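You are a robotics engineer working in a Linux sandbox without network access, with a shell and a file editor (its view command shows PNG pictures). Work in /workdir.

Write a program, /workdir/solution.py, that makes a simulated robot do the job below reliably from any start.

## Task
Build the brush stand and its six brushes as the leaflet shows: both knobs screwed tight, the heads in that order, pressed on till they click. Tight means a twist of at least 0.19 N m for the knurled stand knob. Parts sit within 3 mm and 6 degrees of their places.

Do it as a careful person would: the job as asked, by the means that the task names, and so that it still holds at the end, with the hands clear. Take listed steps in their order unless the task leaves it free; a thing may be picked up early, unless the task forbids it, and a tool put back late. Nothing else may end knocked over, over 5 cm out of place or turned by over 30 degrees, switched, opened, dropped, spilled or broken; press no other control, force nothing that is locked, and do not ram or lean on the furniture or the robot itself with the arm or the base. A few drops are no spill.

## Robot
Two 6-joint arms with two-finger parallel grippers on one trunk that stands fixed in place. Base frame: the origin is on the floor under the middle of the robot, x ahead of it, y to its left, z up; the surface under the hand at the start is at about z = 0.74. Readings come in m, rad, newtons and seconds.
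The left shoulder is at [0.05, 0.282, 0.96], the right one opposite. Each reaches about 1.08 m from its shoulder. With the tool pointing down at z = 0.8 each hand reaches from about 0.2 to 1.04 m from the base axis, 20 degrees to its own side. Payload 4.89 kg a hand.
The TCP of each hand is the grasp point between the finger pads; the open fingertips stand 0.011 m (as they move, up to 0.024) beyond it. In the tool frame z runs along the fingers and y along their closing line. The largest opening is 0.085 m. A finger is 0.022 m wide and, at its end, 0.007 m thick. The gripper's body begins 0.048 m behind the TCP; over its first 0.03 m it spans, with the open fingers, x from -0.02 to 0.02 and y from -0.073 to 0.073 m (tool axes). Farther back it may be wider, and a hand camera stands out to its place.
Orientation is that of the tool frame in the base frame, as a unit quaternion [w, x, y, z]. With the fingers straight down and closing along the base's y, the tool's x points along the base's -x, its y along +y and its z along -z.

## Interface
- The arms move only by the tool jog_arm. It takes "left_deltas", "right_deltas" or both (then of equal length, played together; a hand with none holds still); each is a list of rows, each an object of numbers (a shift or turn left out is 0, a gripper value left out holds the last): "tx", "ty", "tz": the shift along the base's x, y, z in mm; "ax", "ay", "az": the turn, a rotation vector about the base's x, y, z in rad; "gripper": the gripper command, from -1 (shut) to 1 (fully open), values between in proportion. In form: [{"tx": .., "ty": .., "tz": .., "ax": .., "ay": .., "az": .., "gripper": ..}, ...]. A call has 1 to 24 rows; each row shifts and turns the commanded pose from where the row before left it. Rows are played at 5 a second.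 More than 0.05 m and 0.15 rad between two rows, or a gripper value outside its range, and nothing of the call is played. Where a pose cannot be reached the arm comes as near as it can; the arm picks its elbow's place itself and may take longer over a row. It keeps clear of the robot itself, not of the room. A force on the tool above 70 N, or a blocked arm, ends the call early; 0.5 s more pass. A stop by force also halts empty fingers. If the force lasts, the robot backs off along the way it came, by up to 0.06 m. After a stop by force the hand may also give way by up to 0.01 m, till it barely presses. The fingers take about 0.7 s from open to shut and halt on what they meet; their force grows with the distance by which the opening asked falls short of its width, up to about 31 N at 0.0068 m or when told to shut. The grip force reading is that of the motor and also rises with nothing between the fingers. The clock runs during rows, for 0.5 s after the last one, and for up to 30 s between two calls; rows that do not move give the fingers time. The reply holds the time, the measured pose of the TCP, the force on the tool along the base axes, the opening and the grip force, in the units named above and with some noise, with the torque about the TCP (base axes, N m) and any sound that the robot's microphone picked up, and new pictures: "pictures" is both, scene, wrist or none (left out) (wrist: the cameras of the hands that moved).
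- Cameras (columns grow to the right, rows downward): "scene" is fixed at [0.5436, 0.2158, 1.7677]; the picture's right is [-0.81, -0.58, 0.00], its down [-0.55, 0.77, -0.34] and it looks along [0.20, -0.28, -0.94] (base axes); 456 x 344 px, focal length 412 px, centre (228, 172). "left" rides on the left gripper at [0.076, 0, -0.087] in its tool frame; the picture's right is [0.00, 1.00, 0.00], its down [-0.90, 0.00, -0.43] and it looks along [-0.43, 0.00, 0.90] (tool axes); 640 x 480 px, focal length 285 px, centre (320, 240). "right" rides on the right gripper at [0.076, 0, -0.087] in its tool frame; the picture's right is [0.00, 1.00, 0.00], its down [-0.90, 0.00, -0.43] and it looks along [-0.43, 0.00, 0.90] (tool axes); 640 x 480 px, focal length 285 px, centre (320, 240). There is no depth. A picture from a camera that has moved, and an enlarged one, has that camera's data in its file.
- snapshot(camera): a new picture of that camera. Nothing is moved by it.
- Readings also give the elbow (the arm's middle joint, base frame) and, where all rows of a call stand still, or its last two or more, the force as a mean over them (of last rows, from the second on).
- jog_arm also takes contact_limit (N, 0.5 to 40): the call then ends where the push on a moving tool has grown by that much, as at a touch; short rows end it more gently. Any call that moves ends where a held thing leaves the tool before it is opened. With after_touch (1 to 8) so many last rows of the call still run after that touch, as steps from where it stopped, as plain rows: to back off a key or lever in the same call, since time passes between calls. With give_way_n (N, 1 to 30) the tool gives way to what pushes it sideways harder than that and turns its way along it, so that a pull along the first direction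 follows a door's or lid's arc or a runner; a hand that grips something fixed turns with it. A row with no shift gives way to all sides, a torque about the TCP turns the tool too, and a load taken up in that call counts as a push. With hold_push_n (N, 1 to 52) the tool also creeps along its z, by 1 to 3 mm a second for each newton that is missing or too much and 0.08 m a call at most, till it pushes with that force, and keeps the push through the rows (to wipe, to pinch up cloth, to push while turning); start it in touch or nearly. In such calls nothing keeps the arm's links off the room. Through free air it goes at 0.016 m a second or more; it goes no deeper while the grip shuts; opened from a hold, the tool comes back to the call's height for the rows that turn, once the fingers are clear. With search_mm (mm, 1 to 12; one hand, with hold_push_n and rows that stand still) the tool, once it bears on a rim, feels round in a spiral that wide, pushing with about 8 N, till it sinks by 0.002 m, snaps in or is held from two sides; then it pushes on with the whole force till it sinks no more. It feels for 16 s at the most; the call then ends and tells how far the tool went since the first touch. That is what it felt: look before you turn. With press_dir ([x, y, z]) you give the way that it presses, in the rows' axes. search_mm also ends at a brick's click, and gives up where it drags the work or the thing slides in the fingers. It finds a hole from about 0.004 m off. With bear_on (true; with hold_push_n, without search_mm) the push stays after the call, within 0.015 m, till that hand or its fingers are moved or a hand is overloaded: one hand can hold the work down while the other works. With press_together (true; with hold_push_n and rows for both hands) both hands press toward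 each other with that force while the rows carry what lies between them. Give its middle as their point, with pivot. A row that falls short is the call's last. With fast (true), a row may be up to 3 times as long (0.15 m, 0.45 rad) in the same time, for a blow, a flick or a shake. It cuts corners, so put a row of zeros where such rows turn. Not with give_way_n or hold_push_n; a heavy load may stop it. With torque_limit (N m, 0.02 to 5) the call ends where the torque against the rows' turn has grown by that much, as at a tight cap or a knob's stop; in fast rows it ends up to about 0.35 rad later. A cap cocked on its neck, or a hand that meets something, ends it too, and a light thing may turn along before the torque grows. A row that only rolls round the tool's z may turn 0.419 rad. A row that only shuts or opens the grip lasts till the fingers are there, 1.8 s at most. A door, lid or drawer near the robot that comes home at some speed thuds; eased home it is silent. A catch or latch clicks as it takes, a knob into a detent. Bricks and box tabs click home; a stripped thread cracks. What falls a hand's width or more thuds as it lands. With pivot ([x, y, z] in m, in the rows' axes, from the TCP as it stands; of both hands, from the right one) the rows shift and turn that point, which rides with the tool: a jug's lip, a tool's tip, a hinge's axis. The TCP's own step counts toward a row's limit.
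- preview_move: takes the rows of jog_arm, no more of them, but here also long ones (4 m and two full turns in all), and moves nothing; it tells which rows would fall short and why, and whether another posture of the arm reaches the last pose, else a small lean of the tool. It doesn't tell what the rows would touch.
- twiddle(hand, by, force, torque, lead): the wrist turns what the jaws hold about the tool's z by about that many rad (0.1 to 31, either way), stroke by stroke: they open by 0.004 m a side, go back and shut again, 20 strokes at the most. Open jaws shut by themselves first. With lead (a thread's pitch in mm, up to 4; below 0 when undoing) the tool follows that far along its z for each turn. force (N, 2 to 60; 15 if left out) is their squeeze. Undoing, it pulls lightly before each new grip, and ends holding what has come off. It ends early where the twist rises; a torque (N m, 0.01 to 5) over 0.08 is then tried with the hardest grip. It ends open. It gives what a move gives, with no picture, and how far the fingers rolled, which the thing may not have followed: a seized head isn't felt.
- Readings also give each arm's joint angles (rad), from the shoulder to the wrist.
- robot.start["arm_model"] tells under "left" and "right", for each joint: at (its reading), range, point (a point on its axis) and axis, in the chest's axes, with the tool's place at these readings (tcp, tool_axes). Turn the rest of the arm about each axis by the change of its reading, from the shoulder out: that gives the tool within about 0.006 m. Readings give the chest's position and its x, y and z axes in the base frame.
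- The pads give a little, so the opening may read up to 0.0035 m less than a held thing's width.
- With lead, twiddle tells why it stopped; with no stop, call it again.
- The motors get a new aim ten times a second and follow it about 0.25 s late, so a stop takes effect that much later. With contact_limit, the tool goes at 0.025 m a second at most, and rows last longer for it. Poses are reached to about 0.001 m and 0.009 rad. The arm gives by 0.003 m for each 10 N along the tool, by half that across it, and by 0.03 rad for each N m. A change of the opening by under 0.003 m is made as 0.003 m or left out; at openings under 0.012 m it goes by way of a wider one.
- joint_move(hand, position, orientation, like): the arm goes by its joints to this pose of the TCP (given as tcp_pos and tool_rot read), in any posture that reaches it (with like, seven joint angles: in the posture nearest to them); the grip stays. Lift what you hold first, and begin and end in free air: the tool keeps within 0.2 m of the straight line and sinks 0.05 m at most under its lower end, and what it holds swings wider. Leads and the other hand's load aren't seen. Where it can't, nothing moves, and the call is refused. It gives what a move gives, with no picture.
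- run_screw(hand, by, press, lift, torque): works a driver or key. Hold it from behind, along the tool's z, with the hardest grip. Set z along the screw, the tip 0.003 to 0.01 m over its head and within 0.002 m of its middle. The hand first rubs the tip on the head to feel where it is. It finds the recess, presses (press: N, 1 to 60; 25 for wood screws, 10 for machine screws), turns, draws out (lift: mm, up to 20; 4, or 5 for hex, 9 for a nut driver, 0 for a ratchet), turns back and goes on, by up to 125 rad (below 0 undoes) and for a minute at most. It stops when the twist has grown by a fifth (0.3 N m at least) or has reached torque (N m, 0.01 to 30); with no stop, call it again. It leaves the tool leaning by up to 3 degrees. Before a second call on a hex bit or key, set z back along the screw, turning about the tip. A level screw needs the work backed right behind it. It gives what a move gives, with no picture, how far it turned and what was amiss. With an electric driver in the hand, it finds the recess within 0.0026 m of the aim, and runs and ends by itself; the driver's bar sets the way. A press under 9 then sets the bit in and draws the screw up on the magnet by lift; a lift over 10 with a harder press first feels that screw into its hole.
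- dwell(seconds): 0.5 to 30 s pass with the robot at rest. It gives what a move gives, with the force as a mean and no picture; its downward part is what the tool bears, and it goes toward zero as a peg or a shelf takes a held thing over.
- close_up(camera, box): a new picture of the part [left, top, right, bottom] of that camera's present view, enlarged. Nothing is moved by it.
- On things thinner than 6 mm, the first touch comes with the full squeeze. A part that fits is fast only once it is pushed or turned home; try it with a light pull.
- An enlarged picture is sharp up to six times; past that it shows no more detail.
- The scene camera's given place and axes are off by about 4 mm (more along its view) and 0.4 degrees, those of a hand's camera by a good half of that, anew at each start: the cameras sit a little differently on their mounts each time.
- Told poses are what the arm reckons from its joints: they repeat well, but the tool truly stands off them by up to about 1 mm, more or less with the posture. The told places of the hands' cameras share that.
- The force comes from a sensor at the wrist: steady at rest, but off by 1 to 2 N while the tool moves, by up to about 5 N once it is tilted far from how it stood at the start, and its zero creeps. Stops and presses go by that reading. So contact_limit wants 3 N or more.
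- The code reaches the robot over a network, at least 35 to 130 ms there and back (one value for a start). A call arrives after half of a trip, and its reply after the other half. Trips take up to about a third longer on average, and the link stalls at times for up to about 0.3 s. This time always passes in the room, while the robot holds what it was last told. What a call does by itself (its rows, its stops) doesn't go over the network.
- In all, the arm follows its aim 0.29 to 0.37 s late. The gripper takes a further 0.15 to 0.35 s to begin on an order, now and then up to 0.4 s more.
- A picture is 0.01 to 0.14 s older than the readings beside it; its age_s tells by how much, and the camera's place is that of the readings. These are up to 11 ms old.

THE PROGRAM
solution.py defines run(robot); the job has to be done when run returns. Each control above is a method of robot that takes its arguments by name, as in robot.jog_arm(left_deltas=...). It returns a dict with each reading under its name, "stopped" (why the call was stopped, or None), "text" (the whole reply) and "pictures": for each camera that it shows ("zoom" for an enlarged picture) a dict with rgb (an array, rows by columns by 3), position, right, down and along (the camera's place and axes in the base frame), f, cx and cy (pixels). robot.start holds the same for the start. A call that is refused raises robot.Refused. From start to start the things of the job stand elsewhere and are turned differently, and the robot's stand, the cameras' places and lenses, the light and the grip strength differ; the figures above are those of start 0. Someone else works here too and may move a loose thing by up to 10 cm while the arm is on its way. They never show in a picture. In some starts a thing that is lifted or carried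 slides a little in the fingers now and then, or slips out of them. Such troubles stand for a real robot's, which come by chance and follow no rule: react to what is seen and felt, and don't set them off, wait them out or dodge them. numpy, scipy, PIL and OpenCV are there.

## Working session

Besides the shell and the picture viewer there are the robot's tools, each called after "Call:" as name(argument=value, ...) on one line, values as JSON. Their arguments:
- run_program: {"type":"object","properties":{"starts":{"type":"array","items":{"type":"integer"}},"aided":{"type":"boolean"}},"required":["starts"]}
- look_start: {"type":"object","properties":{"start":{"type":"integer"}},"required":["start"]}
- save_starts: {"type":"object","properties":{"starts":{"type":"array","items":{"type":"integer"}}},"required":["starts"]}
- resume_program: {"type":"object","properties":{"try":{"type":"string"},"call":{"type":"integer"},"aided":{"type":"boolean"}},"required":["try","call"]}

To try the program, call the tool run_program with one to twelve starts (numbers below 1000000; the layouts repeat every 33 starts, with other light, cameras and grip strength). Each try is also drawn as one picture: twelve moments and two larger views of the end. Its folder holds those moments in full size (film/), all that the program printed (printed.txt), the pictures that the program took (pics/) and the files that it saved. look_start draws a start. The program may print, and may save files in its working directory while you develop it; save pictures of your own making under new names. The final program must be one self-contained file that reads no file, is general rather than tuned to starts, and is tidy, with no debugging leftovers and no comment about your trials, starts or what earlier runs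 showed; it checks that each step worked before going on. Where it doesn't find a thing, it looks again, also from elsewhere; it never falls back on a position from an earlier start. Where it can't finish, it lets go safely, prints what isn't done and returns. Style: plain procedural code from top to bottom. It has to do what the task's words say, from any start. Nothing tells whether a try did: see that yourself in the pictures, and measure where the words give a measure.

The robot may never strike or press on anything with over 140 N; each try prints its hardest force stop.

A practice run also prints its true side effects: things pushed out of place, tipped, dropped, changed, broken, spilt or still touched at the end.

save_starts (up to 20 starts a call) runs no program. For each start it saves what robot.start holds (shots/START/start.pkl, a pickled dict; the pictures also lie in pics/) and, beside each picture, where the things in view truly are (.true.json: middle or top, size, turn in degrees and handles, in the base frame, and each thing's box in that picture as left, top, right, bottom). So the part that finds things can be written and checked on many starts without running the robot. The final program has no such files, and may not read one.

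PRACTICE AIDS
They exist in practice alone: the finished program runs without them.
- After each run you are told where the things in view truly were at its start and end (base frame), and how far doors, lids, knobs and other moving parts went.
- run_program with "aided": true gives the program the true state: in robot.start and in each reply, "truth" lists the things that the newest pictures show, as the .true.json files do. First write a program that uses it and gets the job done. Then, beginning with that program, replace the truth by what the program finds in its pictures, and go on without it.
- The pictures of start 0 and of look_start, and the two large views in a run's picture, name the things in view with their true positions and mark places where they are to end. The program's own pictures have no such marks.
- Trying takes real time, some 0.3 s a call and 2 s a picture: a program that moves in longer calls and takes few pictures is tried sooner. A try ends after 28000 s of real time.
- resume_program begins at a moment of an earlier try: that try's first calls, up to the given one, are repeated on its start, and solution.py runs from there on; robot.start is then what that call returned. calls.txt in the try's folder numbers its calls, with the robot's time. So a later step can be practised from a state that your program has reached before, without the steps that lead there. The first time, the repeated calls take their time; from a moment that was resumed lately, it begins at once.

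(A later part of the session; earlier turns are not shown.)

Call:
run_program(starts=[9,15,21,26,29,32,24,14], aided=true)

```text
start 9: the program crashed; ended at 5 s after 3 calls; force stops 0; side effects: none; picture: runs/022_start9/film.png
truly, at the start (base frame, m): brush rail middle [0.921, 0.0, 0.772], turned -90.0 degrees; square stand post middle [0.886, -0.252, 0.794], turned -90.0 degrees; square stand post middle [0.886, -0.308, 0.794], turned -90.0 degrees; brush handle middle [0.766, 0.31, 0.81], turned -90.0 degrees; brush handle middle [0.766, 0.25, 0.81], turned -90.0 degrees; brush handle middle [0.826, 0.31, 0.81], turned -90.0 degrees; brush handle middle [0.826, 0.25, 0.81], turned -90.0 degrees; brush handle middle [0.886, 0.31, 0.81], turned -90.0 degrees; brush handle middle [0.886, 0.25, 0.81], turned -90.0 degrees; knurled stand knob middle [0.728, -0.402, 0.749], turned 41.0 degrees; knurled stand knob middle [0.668, -0.275, 0.767], turned 154.0 degrees; powder brush head middle [0.714, -0.159, 0.773], turned 136.0 degrees; blusher brush head middle [0.71, 0.215, 0.77], turned -144.0 degrees; buffing brush head middle [0.815, -0.262, 0.77], turned -129.0 degrees; highlighter brush head middle [0.654, 0.041, 0.769], turned 14.0 degrees; blending brush head middle [0.802, -0.325, 0.766], turned 47.0 degrees
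truly, at the end (base frame, m): brush rail middle [0.921, 0.0, 0.772], turned -90.0 degrees; square stand post middle [0.886, -0.252, 0.794], turned -90.0 degrees; square stand post middle [0.886, -0.308, 0.794], turned -90.0 degrees; brush handle middle [0.766, 0.31, 0.81], turned -90.0 degrees; brush handle middle [0.766, 0.25, 0.81], turned -90.0 degrees; brush handle middle [0.826, 0.31, 0.81], turned -90.0 degrees; brush handle middle [0.826, 0.25, 0.81], turned -90.0 degrees; brush handle middle [0.886, 0.31, 0.81], turned -90.0 degrees; brush handle middle [0.886, 0.25, 0.81], turned -90.0 degrees; knurled stand knob middle [0.728, -0.402, 0.749], turned 41.0 degrees; knurled stand knob middle [0.668, -0.275, 0.767], turned 154.0 degrees; powder brush head middle [0.714, -0.159, 0.773], turned 136.0 degrees; blusher brush head middle [0.71, 0.215, 0.77], turned -144.0 degrees; buffing brush head middle [0.815, -0.262, 0.77], turned -129.0 degrees; highlighter brush head middle [0.654, 0.041, 0.769], turned 14.0 degrees; blending brush head middle [0.802, -0.325, 0.766], turned 47.0 degrees
Traceback (most recent call last):
  File "solution.py", line 600, in run
    first=find_base(); print(first,STAND['left'][:3,3],ROBOT['reply']['time_s'])
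  File "solution.py", line 553, in find_base
    score, pose = base_in(photograph(hand))
                          ~~~~~~~~~~^^^^^^
  File "solution.py", line 595, in photograph
    p=_ph(*a); SAVED.append({**{k:p[k] for k in ('hand','f','opening','centre','told')},'raw':p['raw'].astype(np.uint8),'tool':STAND[p['hand']]@tool(p['hand']),'tag':TAG[0]}); return p
  File "solution.py", line 519, in photograph
    return develop({"hand": hand, "raw": np.asarray(shot["rgb"], np.float32), "f": shot["f"], "opening": opening(hand),
                                                                                                         ~~~~~~~^^^^^^
  File "solution.py", line 315, in opening
    return 1000 * ROBOT["reply"][hand + "_opening"]
                  ~~~~~~~~~~~~~~^^^^^^^^^^^^^^^^^^^
KeyError: 'left_opening'

start 15: the program crashed; ended at 5 s after 3 calls; force stops 0; side effects: none; picture: runs/022_start15/film.png
truly, at the start (base frame, m): brush rail middle [0.921, -0.1, 0.772], turned -90.0 degrees; square stand post middle [0.886, -0.352, 0.794], turned -90.0 degrees; square stand post middle [0.886, -0.408, 0.794], turned -90.0 degrees; brush handle middle [0.766, 0.21, 0.81], turned -90.0 degrees; brush handle middle [0.766, 0.15, 0.81], turned -90.0 degrees; brush handle middle [0.826, 0.21, 0.81], turned -90.0 degrees; brush handle middle [0.826, 0.15, 0.81], turned -90.0 degrees; brush handle middle [0.886, 0.21, 0.81], turned -90.0 degrees; brush handle middle [0.886, 0.15, 0.81], turned -90.0 degrees; knurled stand knob middle [0.728, -0.082, 0.767], turned -33.0 degrees; knurled stand knob middle [0.753, -0.419, 0.767], turned -134.0 degrees; powder brush head middle [0.744, -0.199, 0.773], turned 51.0 degrees; blusher brush head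 middle [0.983, 0.181, 0.752], turned -1.0 degrees; buffing brush head middle [0.676, -0.365, 0.769], turned -47.0 degrees; highlighter brush head middle [0.647, 0.093, 0.769], turned 96.0 degrees; blending brush head middle [0.59, -0.17, 0.748], turned -165.0 degrees
truly, at the end (base frame, m): brush rail middle [0.921, -0.1, 0.772], turned -90.0 degrees; square stand post middle [0.886, -0.352, 0.794], turned -90.0 degrees; square stand post middle [0.886, -0.408, 0.794], turned -90.0 degrees; brush handle middle [0.766, 0.21, 0.81], turned -90.0 degrees; brush handle middle [0.766, 0.15, 0.81], turned -90.0 degrees; brush handle middle [0.826, 0.21, 0.81], turned -90.0 degrees; brush handle middle [0.826, 0.15, 0.81], turned -90.0 degrees; brush handle middle [0.886, 0.21, 0.81], turned -90.0 degrees; brush handle middle [0.886, 0.15, 0.81], turned -90.0 degrees; knurled stand knob middle [0.728, -0.082, 0.767], turned -33.0 degrees; knurled stand knob middle [0.753, -0.419, 0.767], turned -134.0 degrees; powder brush head middle [0.744, -0.199, 0.773], turned 51.0 degrees; blusher brush head middle [0.983, 0.181, 0.752], turned -1.0 degrees; buffing brush head middle [0.676, -0.365, 0.769], turned -47.0 degrees; highlighter brush head middle [0.647, 0.093, 0.769], turned 96.0 degrees; blending brush head middle [0.59, -0.17, 0.748], turned -165.0 degrees
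Traceback (most recent call last):
  File "solution.py", line 600, in run
    first=find_base(); print(first,STAND['left'][:3,3],ROBOT['reply']['time_s'])
  File "solution.py", line 553, in find_base
    score, pose = base_in(photograph(hand))
                          ~~~~~~~~~~^^^^^^
  File "solution.py", line 595, in photograph
    p=_ph(*a); SAVED.append({**{k:p[k] for k in ('hand','f','opening','centre','told')},'raw':p['raw'].astype(np.uint8),'tool':STAND[p['hand']]@tool(p['hand']),'tag':TAG[0]}); return p
  File "solution.py", line 519, in photograph
    return develop({"hand": hand, "raw": np.asarray(shot["rgb"], np.float32), "f": shot["f"], "opening": opening(hand),
                                                                                                         ~~~~~~~^^^^^^
  File "solution.py", line 315, in opening
    return 1000 * ROBOT["reply"][hand + "_opening"]
                  ~~~~~~~~~~~~~~^^^^^^^^^^^^^^^^^^^
KeyError: 'left_opening'

start 21: the program crashed; ended at 4 s after 3 calls; force stops 0; side effects: none; picture: runs/022_start21/film.png
truly, at the start (base frame, m): brush rail middle [0.921, 0.0, 0.772], turned -90.0 degrees; square stand post middle [0.886, -0.252, 0.794], turned -90.0 degrees; square stand post middle [0.886, -0.308, 0.794], turned -90.0 degrees; brush handle middle [0.766, 0.31, 0.81], turned -90.0 degrees; brush handle middle [0.766, 0.25, 0.81], turned -90.0 degrees; brush handle middle [0.826, 0.31, 0.81], turned -90.0 degrees; brush handle middle [0.826, 0.25, 0.81], turned -90.0 degrees; brush handle middle [0.886, 0.31, 0.81], turned -90.0 degrees; brush handle middle [0.886, 0.25, 0.81], turned -90.0 degrees; knurled stand knob middle [0.952, -0.361, 0.767], turned 82.0 degrees; knurled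 stand knob middle [0.727, -0.069, 0.767], turned 117.0 degrees; powder brush head middle [0.649, -0.028, 0.773], turned 157.0 degrees; blusher brush head middle [0.743, 0.04, 0.77], turned -1.0 degrees; buffing brush head middle [0.68, 0.045, 0.769], turned 95.0 degrees; highlighter brush head middle [0.621, 0.032, 0.768], turned -24.0 degrees; blending brush head middle [0.893, -0.342, 0.766], turned -73.0 degrees
truly, at the end (base frame, m): brush rail middle [0.921, 0.0, 0.772], turned -90.0 degrees; square stand post middle [0.886, -0.252, 0.794], turned -90.0 degrees; square stand post middle [0.886, -0.308, 0.794], turned -90.0 degrees; brush handle middle [0.766, 0.31, 0.81], turned -90.0 degrees; brush handle middle [0.766, 0.25, 0.81], turned -90.0 degrees; brush handle middle [0.826, 0.31, 0.81], turned -90.0 degrees; brush handle middle [0.826, 0.25, 0.81], turned -90.0 degrees; brush handle middle [0.886, 0.31, 0.81], turned -90.0 degrees; brush handle middle [0.886, 0.25, 0.81], turned -90.0 degrees; knurled stand knob middle [0.952, -0.361, 0.767], turned 82.0 degrees; knurled stand knob middle [0.727, -0.069, 0.767], turned 117.0 degrees; powder brush head middle [0.649, -0.028, 0.773], turned 157.0 degrees; blusher brush head middle [0.743, 0.04, 0.77], turned -1.0 degrees; buffing brush head middle [0.68, 0.045, 0.769], turned 95.0 degrees; highlighter brush head middle [0.621, 0.032, 0.768], turned -24.0 degrees; blending brush head middle [0.893, -0.342, 0.766], turned -73.0 degrees
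Traceback (most recent call last):
  File "solution.py", line 600, in run
    first=find_base(); print(first,STAND['left'][:3,3],ROBOT['reply']['time_s'])
  File "solution.py", line 553, in find_base
    score, pose = base_in(photograph(hand))
                          ~~~~~~~~~~^^^^^^
  File "solution.py", line 595, in photograph
    p=_ph(*a); SAVED.append({**{k:p[k] for k in ('hand','f','opening','centre','told')},'raw':p['raw'].astype(np.uint8),'tool':STAND[p['hand']]@tool(p['hand']),'tag':TAG[0]}); return p
  File "solution.py", line 519, in photograph
    return develop({"hand": hand, "raw": np.asarray(shot["rgb"], np.float32), "f": shot["f"], "opening": opening(hand),
                                                                                                         ~~~~~~~^^^^^^
  File "solution.py", line 315, in opening
    return 1000 * ROBOT["reply"][hand + "_opening"]
                  ~~~~~~~~~~~~~~^^^^^^^^^^^^^^^^^^^
KeyError: 'left_opening'

start 26: the program crashed; ended at 5 s after 3 calls; force stops 0; side effects: none; picture: runs/022_start26/film.png
truly, at the start (base frame, m): brush rail middle [0.921, 0.0, 0.772], turned -90.0 degrees; square stand post middle [0.886, -0.252, 0.794], turned -90.0 degrees; square stand post middle [0.886, -0.308, 0.794], turned -90.0 degrees; brush handle middle [0.766, 0.31, 0.81], turned -90.0 degrees; brush handle middle [0.766, 0.25, 0.81], turned -90.0 degrees; brush handle middle [0.826, 0.31, 0.81], turned -90.0 degrees; brush handle middle [0.826, 0.25, 0.81], turned -90.0 degrees; brush handle middle [0.886, 0.31, 0.81], turned -90.0 degrees; brush handle middle [0.886, 0.25, 0.81], turned -90.0 degrees; knurled stand knob middle [0.69, -0.27, 0.767], turned 119.0 degrees; knurled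 stand knob middle [0.936, -0.244, 0.767], turned 119.0 degrees; powder brush head middle [0.672, 0.282, 0.773], turned 114.0 degrees; blusher brush head middle [1.011, 0.391, 0.752], turned -154.0 degrees; buffing brush head middle [0.933, -0.359, 0.768], turned -35.0 degrees; highlighter brush head middle [0.822, -0.217, 0.769], turned -104.0 degrees; blending brush head middle [0.651, -0.021, 0.766], turned 48.0 degrees
truly, at the end (base frame, m): brush rail middle [0.921, 0.0, 0.772], turned -90.0 degrees; square stand post middle [0.886, -0.252, 0.794], turned -90.0 degrees; square stand post middle [0.886, -0.308, 0.794], turned -90.0 degrees; brush handle middle [0.766, 0.31, 0.81], turned -90.0 degrees; brush handle middle [0.766, 0.25, 0.81], turned -90.0 degrees; brush handle middle [0.826, 0.31, 0.81], turned -90.0 degrees; brush handle middle [0.826, 0.25, 0.81], turned -90.0 degrees; brush handle middle [0.886, 0.31, 0.81], turned -90.0 degrees; brush handle middle [0.886, 0.25, 0.81], turned -90.0 degrees; knurled stand knob middle [0.69, -0.27, 0.767], turned 119.0 degrees; knurled stand knob middle [0.936, -0.244, 0.767], turned 119.0 degrees; powder brush head middle [0.672, 0.282, 0.773], turned 114.0 degrees; blusher brush head middle [1.011, 0.391, 0.752], turned -154.0 degrees; buffing brush head middle [0.933, -0.359, 0.768], turned -35.0 degrees; highlighter brush head middle [0.822, -0.217, 0.769], turned -104.0 degrees; blending brush head middle [0.651, -0.021, 0.766], turned 48.0 degrees
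Traceback (most recent call last):
  File "solution.py", line 600, in run
    first=find_base(); print(first,STAND['left'][:3,3],ROBOT['reply']['time_s'])
  File "solution.py", line 553, in find_base
    score, pose = base_in(photograph(hand))
                          ~~~~~~~~~~^^^^^^
  File "solution.py", line 595, in photograph
    p=_ph(*a); SAVED.append({**{k:p[k] for k in ('hand','f','opening','centre','told')},'raw':p['raw'].astype(np.uint8),'tool':STAND[p['hand']]@tool(p['hand']),'tag':TAG[0]}); return p
  File "solution.py", line 519, in photograph
    return develop({"hand": hand, "raw": np.asarray(shot["rgb"], np.float32), "f": shot["f"], "opening": opening(hand),
                                                                                                         ~~~~~~~^^^^^^
  File "solution.py", line 315, in opening
    return 1000 * ROBOT["reply"][hand + "_opening"]
                  ~~~~~~~~~~~~~~^^^^^^^^^^^^^^^^^^^
KeyError: 'left_opening'

start 29: the program crashed; ended at 4 s after 3 calls; force stops 0; side effects: none; picture: runs/022_start29/film.png
truly, at the start (base frame, m): brush rail middle [0.921, -0.1, 0.772], turned -90.0 degrees; square stand post middle [0.886, -0.352, 0.794], turned -90.0 degrees; square stand post middle [0.886, -0.408, 0.794], turned -90.0 degrees; brush handle middle [0.766, 0.21, 0.81], turned -90.0 degrees; brush handle middle [0.766, 0.15, 0.81], turned -90.0 degrees; brush handle middle [0.826, 0.21, 0.81], turned -90.0 degrees; brush handle middle [0.826, 0.15, 0.81], turned -90.0 degrees; brush handle middle [0.886, 0.21, 0.81], turned -90.0 degrees; brush handle middle [0.886, 0.15, 0.81], turned -90.0 degrees; knurled stand knob middle [0.631, -0.297, 0.767], turned -71.0 degrees; knurled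 stand knob middle [0.926, -0.489, 0.753], turned -2.0 degrees; powder brush head middle [0.638, 0.014, 0.773], turned 108.0 degrees; blusher brush head middle [0.64, -0.164, 0.77], turned -27.0 degrees; buffing brush head middle [0.798, -0.365, 0.769], turned -24.0 degrees; highlighter brush head middle [0.706, 0.037, 0.769], turned -64.0 degrees; blending brush head middle [0.651, -0.241, 0.766], turned 69.0 degrees
truly, at the end (base frame, m): brush rail middle [0.921, -0.1, 0.772], turned -90.0 degrees; square stand post middle [0.886, -0.352, 0.794], turned -90.0 degrees; square stand post middle [0.886, -0.408, 0.794], turned -90.0 degrees; brush handle middle [0.766, 0.21, 0.81], turned -90.0 degrees; brush handle middle [0.766, 0.15, 0.81], turned -90.0 degrees; brush handle middle [0.826, 0.21, 0.81], turned -90.0 degrees; brush handle middle [0.826, 0.15, 0.81], turned -90.0 degrees; brush handle middle [0.886, 0.21, 0.81], turned -90.0 degrees; brush handle middle [0.886, 0.15, 0.81], turned -90.0 degrees; knurled stand knob middle [0.631, -0.297, 0.767], turned -71.0 degrees; knurled stand knob middle [0.926, -0.489, 0.753], turned -2.0 degrees; powder brush head middle [0.638, 0.014, 0.773], turned 108.0 degrees; blusher brush head middle [0.64, -0.164, 0.77], turned -27.0 degrees; buffing brush head middle [0.798, -0.365, 0.769], turned -24.0 degrees; highlighter brush head middle [0.706, 0.037, 0.769], turned -64.0 degrees; blending brush head middle [0.651, -0.241, 0.766], turned 69.0 degrees
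Traceback (most recent call last):
  File "solution.py", line 600, in run
    first=find_base(); print(first,STAND['left'][:3,3],ROBOT['reply']['time_s'])
  File "solution.py", line 553, in find_base
    score, pose = base_in(photograph(hand))
                          ~~~~~~~~~~^^^^^^
  File "solution.py", line 595, in photograph
    p=_ph(*a); SAVED.append({**{k:p[k] for k in ('hand','f','opening','centre','told')},'raw':p['raw'].astype(np.uint8),'tool':STAND[p['hand']]@tool(p['hand']),'tag':TAG[0]}); return p
  File "solution.py", line 519, in photograph
    return develop({"hand": hand, "raw": np.asarray(shot["rgb"], np.float32), "f": shot["f"], "opening": opening(hand),
                                                                                                         ~~~~~~~^^^^^^
  File "solution.py", line 315, in opening
    return 1000 * ROBOT["reply"][hand + "_opening"]
                  ~~~~~~~~~~~~~~^^^^^^^^^^^^^^^^^^^
KeyError: 'left_opening'

start 32: the program crashed; ended at 5 s after 3 calls; force stops 0; side effects: none; picture: runs/022_start32/film.png
truly, at the start (base frame, m): brush rail middle [0.921, 0.0, 0.772], turned -90.0 degrees; square stand post middle [0.886, -0.252, 0.794], turned -90.0 degrees; square stand post middle [0.886, -0.308, 0.794], turned -90.0 degrees; brush handle middle [0.766, 0.31, 0.81], turned -90.0 degrees; brush handle middle [0.766, 0.25, 0.81], turned -90.0 degrees; brush handle middle [0.826, 0.31, 0.81], turned -90.0 degrees; brush handle middle [0.826, 0.25, 0.81], turned -90.0 degrees; brush handle middle [0.886, 0.31, 0.81], turned -90.0 degrees; brush handle middle [0.886, 0.25, 0.81], turned -90.0 degrees; knurled stand knob middle [0.868, -0.39, 0.753], turned -9.0 degrees; knurled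 stand knob middle [0.842, -0.28, 0.767], turned 167.0 degrees; powder brush head middle [0.623, 0.053, 0.771], turned 167.0 degrees; blusher brush head middle [0.849, 0.425, 0.752], turned -107.0 degrees; buffing brush head middle [0.763, -0.42, 0.751], turned 60.0 degrees; highlighter brush head middle [0.734, -0.051, 0.769], turned 100.0 degrees; blending brush head middle [0.712, 0.198, 0.766], turned 41.0 degrees
truly, at the end (base frame, m): brush rail middle [0.921, 0.0, 0.772], turned -90.0 degrees; square stand post middle [0.886, -0.252, 0.794], turned -90.0 degrees; square stand post middle [0.886, -0.308, 0.794], turned -90.0 degrees; brush handle middle [0.766, 0.31, 0.81], turned -90.0 degrees; brush handle middle [0.766, 0.25, 0.81], turned -90.0 degrees; brush handle middle [0.826, 0.31, 0.81], turned -90.0 degrees; brush handle middle [0.826, 0.25, 0.81], turned -90.0 degrees; brush handle middle [0.886, 0.31, 0.81], turned -90.0 degrees; knurled stand knob middle [0.868, -0.39, 0.753], turned -9.0 degrees; knurled stand knob middle [0.842, -0.28, 0.767], turned 167.0 degrees; powder brush head middle [0.623, 0.053, 0.771], turned 167.0 degrees; blusher brush head middle [0.849, 0.425, 0.752], turned -107.0 degrees; buffing brush head middle [0.763, -0.42, 0.751], turned 60.0 degrees; highlighter brush head middle [0.734, -0.051, 0.769], turned 100.0 degrees; blending brush head middle [0.712, 0.198, 0.766], turned 41.0 degrees; concealer brush head middle [0.89, 0.202, 0.765], turned 38.0 degrees
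Traceback (most recent call last):
  File "solution.py", line 600, in run
    first=find_base(); print(first,STAND['left'][:3,3],ROBOT['reply']['time_s'])
  File "solution.py", line 553, in find_base
    score, pose = base_in(photograph(hand))
                          ~~~~~~~~~~^^^^^^
  File "solution.py", line 595, in photograph
    p=_ph(*a); SAVED.append({**{k:p[k] for k in ('hand','f','opening','centre','told')},'raw':p['raw'].astype(np.uint8),'tool':STAND[p['hand']]@tool(p['hand']),'tag':TAG[0]}); return p
  File "solution.py", line 519, in photograph
    return develop({"hand": hand, "raw": np.asarray(shot["rgb"], np.float32), "f": shot["f"], "opening": opening(hand),
                                                                                                         ~~~~~~~^^^^^^
  File "solution.py", line 315, in opening
    return 1000 * ROBOT["reply"][hand + "_opening"]
                  ~~~~~~~~~~~~~~^^^^^^^^^^^^^^^^^^^
KeyError: 'left_opening'

start 24: the program crashed; ended at 5 s after 3 calls; force stops 0; side effects: none; picture: runs/022_start24/film.png
truly, at the start (base frame, m): brush rail middle [0.921, 0.05, 0.772], turned -90.0 degrees; square stand post middle [0.886, -0.202, 0.794], turned -90.0 degrees; square stand post middle [0.886, -0.258, 0.794], turned -90.0 degrees; brush handle middle [0.766, 0.36, 0.81], turned -90.0 degrees; brush handle middle [0.766, 0.3, 0.81], turned -90.0 degrees; brush handle middle [0.826, 0.36, 0.81], turned -90.0 degrees; brush handle middle [0.826, 0.3, 0.81], turned -90.0 degrees; brush handle middle [0.886, 0.36, 0.81], turned -90.0 degrees; brush handle middle [0.886, 0.3, 0.81], turned -90.0 degrees; knurled stand knob middle [0.769, -0.156, 0.767], turned 175.0 degrees; knurled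 stand knob middle [0.869, -0.3, 0.767], turned -180.0 degrees; powder brush head middle [0.687, 0.2, 0.773], turned -41.0 degrees; blusher brush head middle [0.644, 0.076, 0.77], turned -112.0 degrees; buffing brush head middle [0.746, -0.278, 0.77], turned 163.0 degrees; highlighter brush head middle [0.795, -0.203, 0.769], turned 109.0 degrees; blending brush head middle [0.623, -0.01, 0.765], turned 139.0 degrees
truly, at the end (base frame, m): brush rail middle [0.921, 0.05, 0.772], turned -90.0 degrees; square stand post middle [0.886, -0.202, 0.794], turned -90.0 degrees; square stand post middle [0.886, -0.258, 0.794], turned -90.0 degrees; brush handle middle [0.766, 0.36, 0.81], turned -90.0 degrees; brush handle middle [0.766, 0.3, 0.81], turned -90.0 degrees; brush handle middle [0.826, 0.36, 0.81], turned -90.0 degrees; brush handle middle [0.826, 0.3, 0.81], turned -90.0 degrees; brush handle middle [0.886, 0.36, 0.81], turned -90.0 degrees; brush handle middle [0.886, 0.3, 0.81], turned -90.0 degrees; knurled stand knob middle [0.769, -0.156, 0.767], turned 175.0 degrees; knurled stand knob middle [0.869, -0.3, 0.767], turned -180.0 degrees; powder brush head middle [0.687, 0.2, 0.773], turned -41.0 degrees; blusher brush head middle [0.644, 0.076, 0.77], turned -112.0 degrees; buffing brush head middle [0.746, -0.278, 0.77], turned 163.0 degrees; highlighter brush head middle [0.795, -0.203, 0.769], turned 109.0 degrees; blending brush head middle [0.623, -0.01, 0.765], turned 139.0 degrees
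Traceback (most recent call last):
  File "solution.py", line 600, in run
    first=find_base(); print(first,STAND['left'][:3,3],ROBOT['reply']['time_s'])
  File "solution.py", line 553, in find_base
    score, pose = base_in(photograph(hand))
                          ~~~~~~~~~~^^^^^^
  File "solution.py", line 595, in photograph
    p=_ph(*a); SAVED.append({**{k:p[k] for k in ('hand','f','opening','centre','told')},'raw':p['raw'].astype(np.uint8),'tool':STAND[p['hand']]@tool(p['hand']),'tag':TAG[0]}); return p
  File "solution.py", line 519, in photograph
    return develop({"hand": hand, "raw": np.asarray(shot["rgb"], np.float32), "f": shot["f"], "opening": opening(hand),
                                                                                                         ~~~~~~~^^^^^^
  File "solution.py", line 315, in opening
    return 1000 * ROBOT["reply"][hand + "_opening"]
                  ~~~~~~~~~~~~~~^^^^^^^^^^^^^^^^^^^
KeyError: 'left_opening'

start 14: the program crashed; ended at 6 s after 3 calls; force stops 0; side effects: none; picture: runs/022_start14/film.png
truly, at the start (base frame, m): brush rail middle [0.921, 0.0, 0.772], turned -90.0 degrees; square stand post middle [0.886, -0.252, 0.794], turned -90.0 degrees; square stand post middle [0.886, -0.308, 0.794], turned -90.0 degrees; brush handle middle [0.766, 0.31, 0.81], turned -90.0 degrees; brush handle middle [0.766, 0.25, 0.81], turned -90.0 degrees; brush handle middle [0.826, 0.31, 0.81], turned -90.0 degrees; brush handle middle [0.826, 0.25, 0.81], turned -90.0 degrees; brush handle middle [0.886, 0.31, 0.81], turned -90.0 degrees; brush handle middle [0.886, 0.25, 0.81], turned -90.0 degrees; knurled stand knob middle [0.816, -0.217, 0.767], turned 103.0 degrees; knurled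 stand knob middle [0.842, -0.339, 0.767], turned 174.0 degrees; powder brush head middle [0.822, 0.215, 0.772], turned 99.0 degrees; blusher brush head middle [0.625, 0.247, 0.769], turned -96.0 degrees; buffing brush head middle [0.624, 0.132, 0.768], turned 81.0 degrees; highlighter brush head middle [0.704, -0.194, 0.769], turned -65.0 degrees; blending brush head middle [0.734, 0.169, 0.766], turned 103.0 degrees
truly, at the end (base frame, m): brush rail middle [0.921, 0.0, 0.772], turned -90.0 degrees; square stand post middle [0.886, -0.252, 0.794], turned -90.0 degrees; square stand post middle [0.886, -0.308, 0.794], turned -90.0 degrees; brush handle middle [0.766, 0.31, 0.81], turned -90.0 degrees; brush handle middle [0.766, 0.25, 0.81], turned -90.0 degrees; brush handle middle [0.826, 0.31, 0.81], turned -90.0 degrees; brush handle middle [0.826, 0.25, 0.81], turned -90.0 degrees; brush handle middle [0.886, 0.31, 0.81], turned -90.0 degrees; brush handle middle [0.886, 0.25, 0.81], turned -90.0 degrees; knurled stand knob middle [0.816, -0.217, 0.767], turned 103.0 degrees; knurled stand knob middle [0.842, -0.339, 0.767], turned 174.0 degrees; powder brush head middle [0.822, 0.215, 0.772], turned 99.0 degrees; blusher brush head middle [0.625, 0.247, 0.769], turned -96.0 degrees; buffing brush head middle [0.624, 0.132, 0.768], turned 81.0 degrees; highlighter brush head middle [0.704, -0.194, 0.769], turned -65.0 degrees; blending brush head middle [0.734, 0.169, 0.766], turned 103.0 degrees
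Traceback (most recent call last):
  File "solution.py", line 600, in run
    first=find_base(); print(first,STAND['left'][:3,3],ROBOT['reply']['time_s'])
  File "solution.py", line 553, in find_base
    score, pose = base_in(photograph(hand))
                          ~~~~~~~~~~^^^^^^
  File "solution.py", line 595, in photograph
    p=_ph(*a); SAVED.append({**{k:p[k] for k in ('hand','f','opening','centre','told')},'raw':p['raw'].astype(np.uint8),'tool':STAND[p['hand']]@tool(p['hand']),'tag':TAG[0]}); return p
  File "solution.py", line 519, in photograph
    return develop({"hand": hand, "raw": np.asarray(shot["rgb"], np.float32), "f": shot["f"], "opening": opening(hand),
                                                                                                         ~~~~~~~^^^^^^
  File "solution.py", line 315, in opening
    return 1000 * ROBOT["reply"][hand + "_opening"]
                  ~~~~~~~~~~~~~~^^^^^^^^^^^^^^^^^^^
KeyError: 'left_opening'
```

```bash
cd /workdir; for d in runs/022*; do echo $d; grep -v ^view $d/log.txt; grep ^view $d/log.txt | cut -c6- | tr '\n' ';'; echo; done
```

```text
runs/022_start14

runs/022_start15

runs/022_start21

runs/022_start24

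runs/022_start26

runs/022_start29

runs/022_start32

runs/022_start9
grep: runs/022_start14/log.txt: No such file or directory
grep: runs/022_start14/log.txt: No such file or directory
grep: runs/022_start15/log.txt: No such file or directory
grep: runs/022_start15/log.txt: No such file or directory
grep: runs/022_start21/log.txt: No such file or directory
grep: runs/022_start21/log.txt: No such file or directory
grep: runs/022_start24/log.txt: No such file or directory
grep: runs/022_start24/log.txt: No such file or directory
grep: runs/022_start26/log.txt: No such file or directory
grep: runs/022_start26/log.txt: No such file or directory
grep: runs/022_start29/log.txt: No such file or directory
grep: runs/022_start29/log.txt: No such file or directory
grep: runs/022_start32/log.txt: No such file or directory
grep: runs/022_start32/log.txt: No such file or directory
grep: runs/022_start9/log.txt: No such file or directory
grep: runs/022_start9/log.txt: No such file or directory
```

```bash
cd /workdir && ls && cat src/1_geo.py
```

```text
pics
runs
shots
solution.py
src
start0
tools
v
"""Builds the make-up brush stand: posts, rail, knobs, handles, heads.

Lengths are in mm. Places are given in the stand's frame, whose origin is the middle of the marble base's top;
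each hand measures that frame with its own camera. A pose is a 4 x 4 matrix. A part's z runs from the end that
goes down to the end that goes up, and its origin is the middle of the lower end.
"""
import functools
import itertools

import cv2
import numpy as np
from scipy.spatial.transform import Rotation

X, Y, Z = np.eye(3)
SIDE = {"left": 1, "right": -1}

# The kit.
HEADS = ["powder head", "blusher head", "buffing head", "highlighter head", "blending head", "concealer head"]
POST_HOLES = [155.0, -155.0]
HANDLE_HOLES = [110.0, 66.0, 22.0, -22.0, -66.0, -110.0]
HOLE_FLOOR, RAIL_SEAT, RAIL_TOP, STUD_TOP, HEAD_SEAT, SPIGOT_TOP = -10.0, 45.0, 53.0, 63.0, 85.0, 95.0
TIGHT = 0.28

# The work place: heights, and boxes as (middle x, middle y, half x, half y, corner radius, top).
TABLE, MAT = -38.0, -20.0
MAT_BOX = (-30, 0, 171, 370, 0, MAT)
BASE_BOX = (0, 0, 37.5, 175, 0, 0)
FIXTURES = [MAT_BOX, BASE_BOX, (70, -280, 18, 51, 0, -7), (9, 250, 77, 14, 0, 12), (9, 310, 77, 14, 0, 12),
            (105, 88, 30, 6, 0, -10), (105, -88, 30, 6, 0, -10)]
FIXTURES += [(-123, y, 0, 0, 4.5, -9) for y in np.linspace(-172.5, 172.5, 6)]
WORK_AREA = (-255, 235, -505, 520)
LEAFLET_FOOT, LEAFLET_HALF_WIDTH = 165, 280

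# Colours beside the marble's white: hue, its tolerance, least and most saturation, least and most brightness.
COLOURS = {
    "gold": (40, 11, 0.5, 1.1, 0.15, 9), "brown": (20, 10, 0.3, 0.7, 0.06, 0.6), "pink": (340, 13, 0.3, 0.65, 0.2, 9),
    "purple": (268, 22, 0.3, 1.1, 0.08, 9), "teal": (175, 22, 0.3, 1.1, 0.08, 9), "black": (0, 999, -1, 0.28, -1, 0.36),
    "white": (0, 999, -1, 0.18, 0.42, 9), "rose": (0, 19, 0.12, 0.36, 0.25, 9), "copper": (11, 13, 0.26, 0.66, 0.2, 9),
    "steel": (0, 999, -1, 0.16, 0.2, 9), "walnut": (22, 12, 0.24, 0.8, 0.1, 0.58), "marble": (0, 999, -1, 0.4, 0.42, 9),
}

# The robot: the camera on the tool, and the arm's base, links and wrist.
CAMERA_PLACE = np.array([76.0, 0.0, -87.0])
CAMERA_AXES = np.array([[0, -0.9025, -0.4307], [1, 0, 0], [0, -0.4307, 0.9025]])
ARM_BASE, UPPER_ARM, FOREARM, ARM_OFFSET, WRIST, TOOL = (60, 420, 960), 425, 392, 134, 100, 242
MOST_ROLL = 2.95


def unit(vector):
    return vector / np.linalg.norm(vector, axis=-1, keepdims=True)


def pose_of(place=(0, 0, 0), axes=np.eye(3)):
    pose = np.eye(4)
    pose[:3, :3], pose[:3, 3] = axes, place
    return pose


def turn(axis, degrees):
    return Rotation.from_rotvec(np.radians(degrees) * np.asarray(axis, float)).as_matrix()


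def motion(six):
    return pose_of(six[:3], Rotation.from_rotvec(six[3:6]).as_matrix())


def inverse(pose):
    return pose_of(-pose[:3, :3].T @ pose[:3, 3], pose[:3, :3].T)


def moved(pose, points):
    return np.asarray(points, float) @ pose[:3, :3].T + pose[:3, 3]


def shifted(pose, shift):
    return pose_of(pose[:3, 3] + shift, pose[:3, :3])


def leaning(heading, lean):
    """Axes whose z leans from straight up toward the heading and whose y stays level."""
    return turn(Z, heading) @ turn(Y, lean)


def pointing(heading, tilt):
    """Tool axes whose z tilts from straight down toward the heading, with the camera behind."""
    return leaning(heading, 180 - tilt)


def round_body(*profile):
    angles = np.linspace(0, 2 * np.pi, 48, endpoint=False)
    return np.array([(r * np.cos(a), r * np.sin(a), z) for z, r in profile for a in angles])


def box_body(half_x, half_y, *heights):
    return np.array(list(itertools.product((-half_x, half_x), (-half_y, half_y), heights)), float)


def head_shape(colour, flare, *bristles):
    pieces = [("gold", round_body((0, 7.8), (13, 7.8))), ("gold", round_body((13, 7.8), (28, flare))),
              (colour, round_body((28, flare), *bristles))]
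    return {"pieces": pieces, "holes": [(-1, round_body((0, 4.7)))], "middle": 14, "width": 15.6}


def holes_along(places, outline, side):
    return [(side, outline + y * Y) for y in places]


# Each shape: convex pieces with their colours, holes with the side they face, the height of the first colour's
# middle, and the width at which it is held.
SHAPES = {
    "powder head": head_shape("brown", 11, (46, 16.7), (53, 17.7), (58, 17.2), (64, 13.5), (68, 8), (70, 2)),
    "blusher head": head_shape("pink", 9.5, (42, 13.6), (50, 14.5), (56, 12.6), (61, 8.5), (64, 2)),
    "buffing head": head_shape("black", 10.7, (49, 14.8), (51, 12)),
    "highlighter head": head_shape("white", 8.2, (36, 10.6), (43, 11.2), (50, 10.2), (58, 6.5), (66, 1)),
    "blending head": head_shape("purple", 6, (35, 7.5), (41, 8), (46, 6.8), (51, 3.5), (53, 1)),
    "concealer head": head_shape("teal", 5.3, (34, 6.3), (39, 6.3), (43, 4.5), (46, 1)),
    "knob": {"pieces": [("gold", round_body((0, 13), (17, 13), (18, 12)))], "holes": [], "middle": 9, "width": 26},
    "handle": {"pieces": [("rose", round_body((0, 4.6), (20, 6.2), (45, 7), (70, 7), (96, 6.7))),
                          ("steel", round_body((96, 4.4), (105, 4.4)))], "holes": [], "middle": 60, "width": 13.6},
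    "post": {"pieces": [("copper", box_body(7.8, 7.8, 0, 55)), ("steel", round_body((55, 3.8), (73, 3.8)))],
             "holes": [], "middle": 34, "width": 16},
    "rail": {"pieces": [("walnut", box_body(18, 170, 0, 8))], "middle": 4, "width": 36,
             "holes": holes_along(HANDLE_HOLES, round_body((8, 7.5)), 1) + holes_along(POST_HOLES, round_body((8, 4.5)), 1)},
    "base": {"pieces": [], "colour": "marble",
             "holes": holes_along(HANDLE_HOLES, round_body((0, 5.85)), 1) + holes_along(POST_HOLES, box_body(8.5, 8.5, 0), 1)},
}


def fingertip(opening):
    """How far the fingertips stand beyond the TCP."""
    return np.sqrt(57.5 ** 2 - (opening / 2 - 5.5) ** 2) - 33


def gripper_boxes(opening):
    """The hand as boxes (low corner, high corner) in tool axes."""
    tip, pad = fingertip(opening), opening / 2
    finger = np.array([[(-11, pad, tip - 6), (11, pad + 6.5, tip)], [(-11, pad, tip - 38), (11, pad + 13, tip - 6)],
                       [(-14, pad + 6, tip - 60), (14, pad + 33, tip - 38)], [(-20, pad / 2, -97), (20, 66 + pad / 4, tip - 60)]])
    body = [[(-20, -40, -97), (20, 40, -48)], [(-38, -38, -160), (38, 38, -97)], [(-55, -25, -122), (-30, 25, -80)],
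            [(63, -25, -117), (95, 25, -82)], [(-42, -42, -285), (42, 42, -160)]]
    return np.vstack([finger, np.sort(finger * (1, -1, 1), axis=1), body])
```

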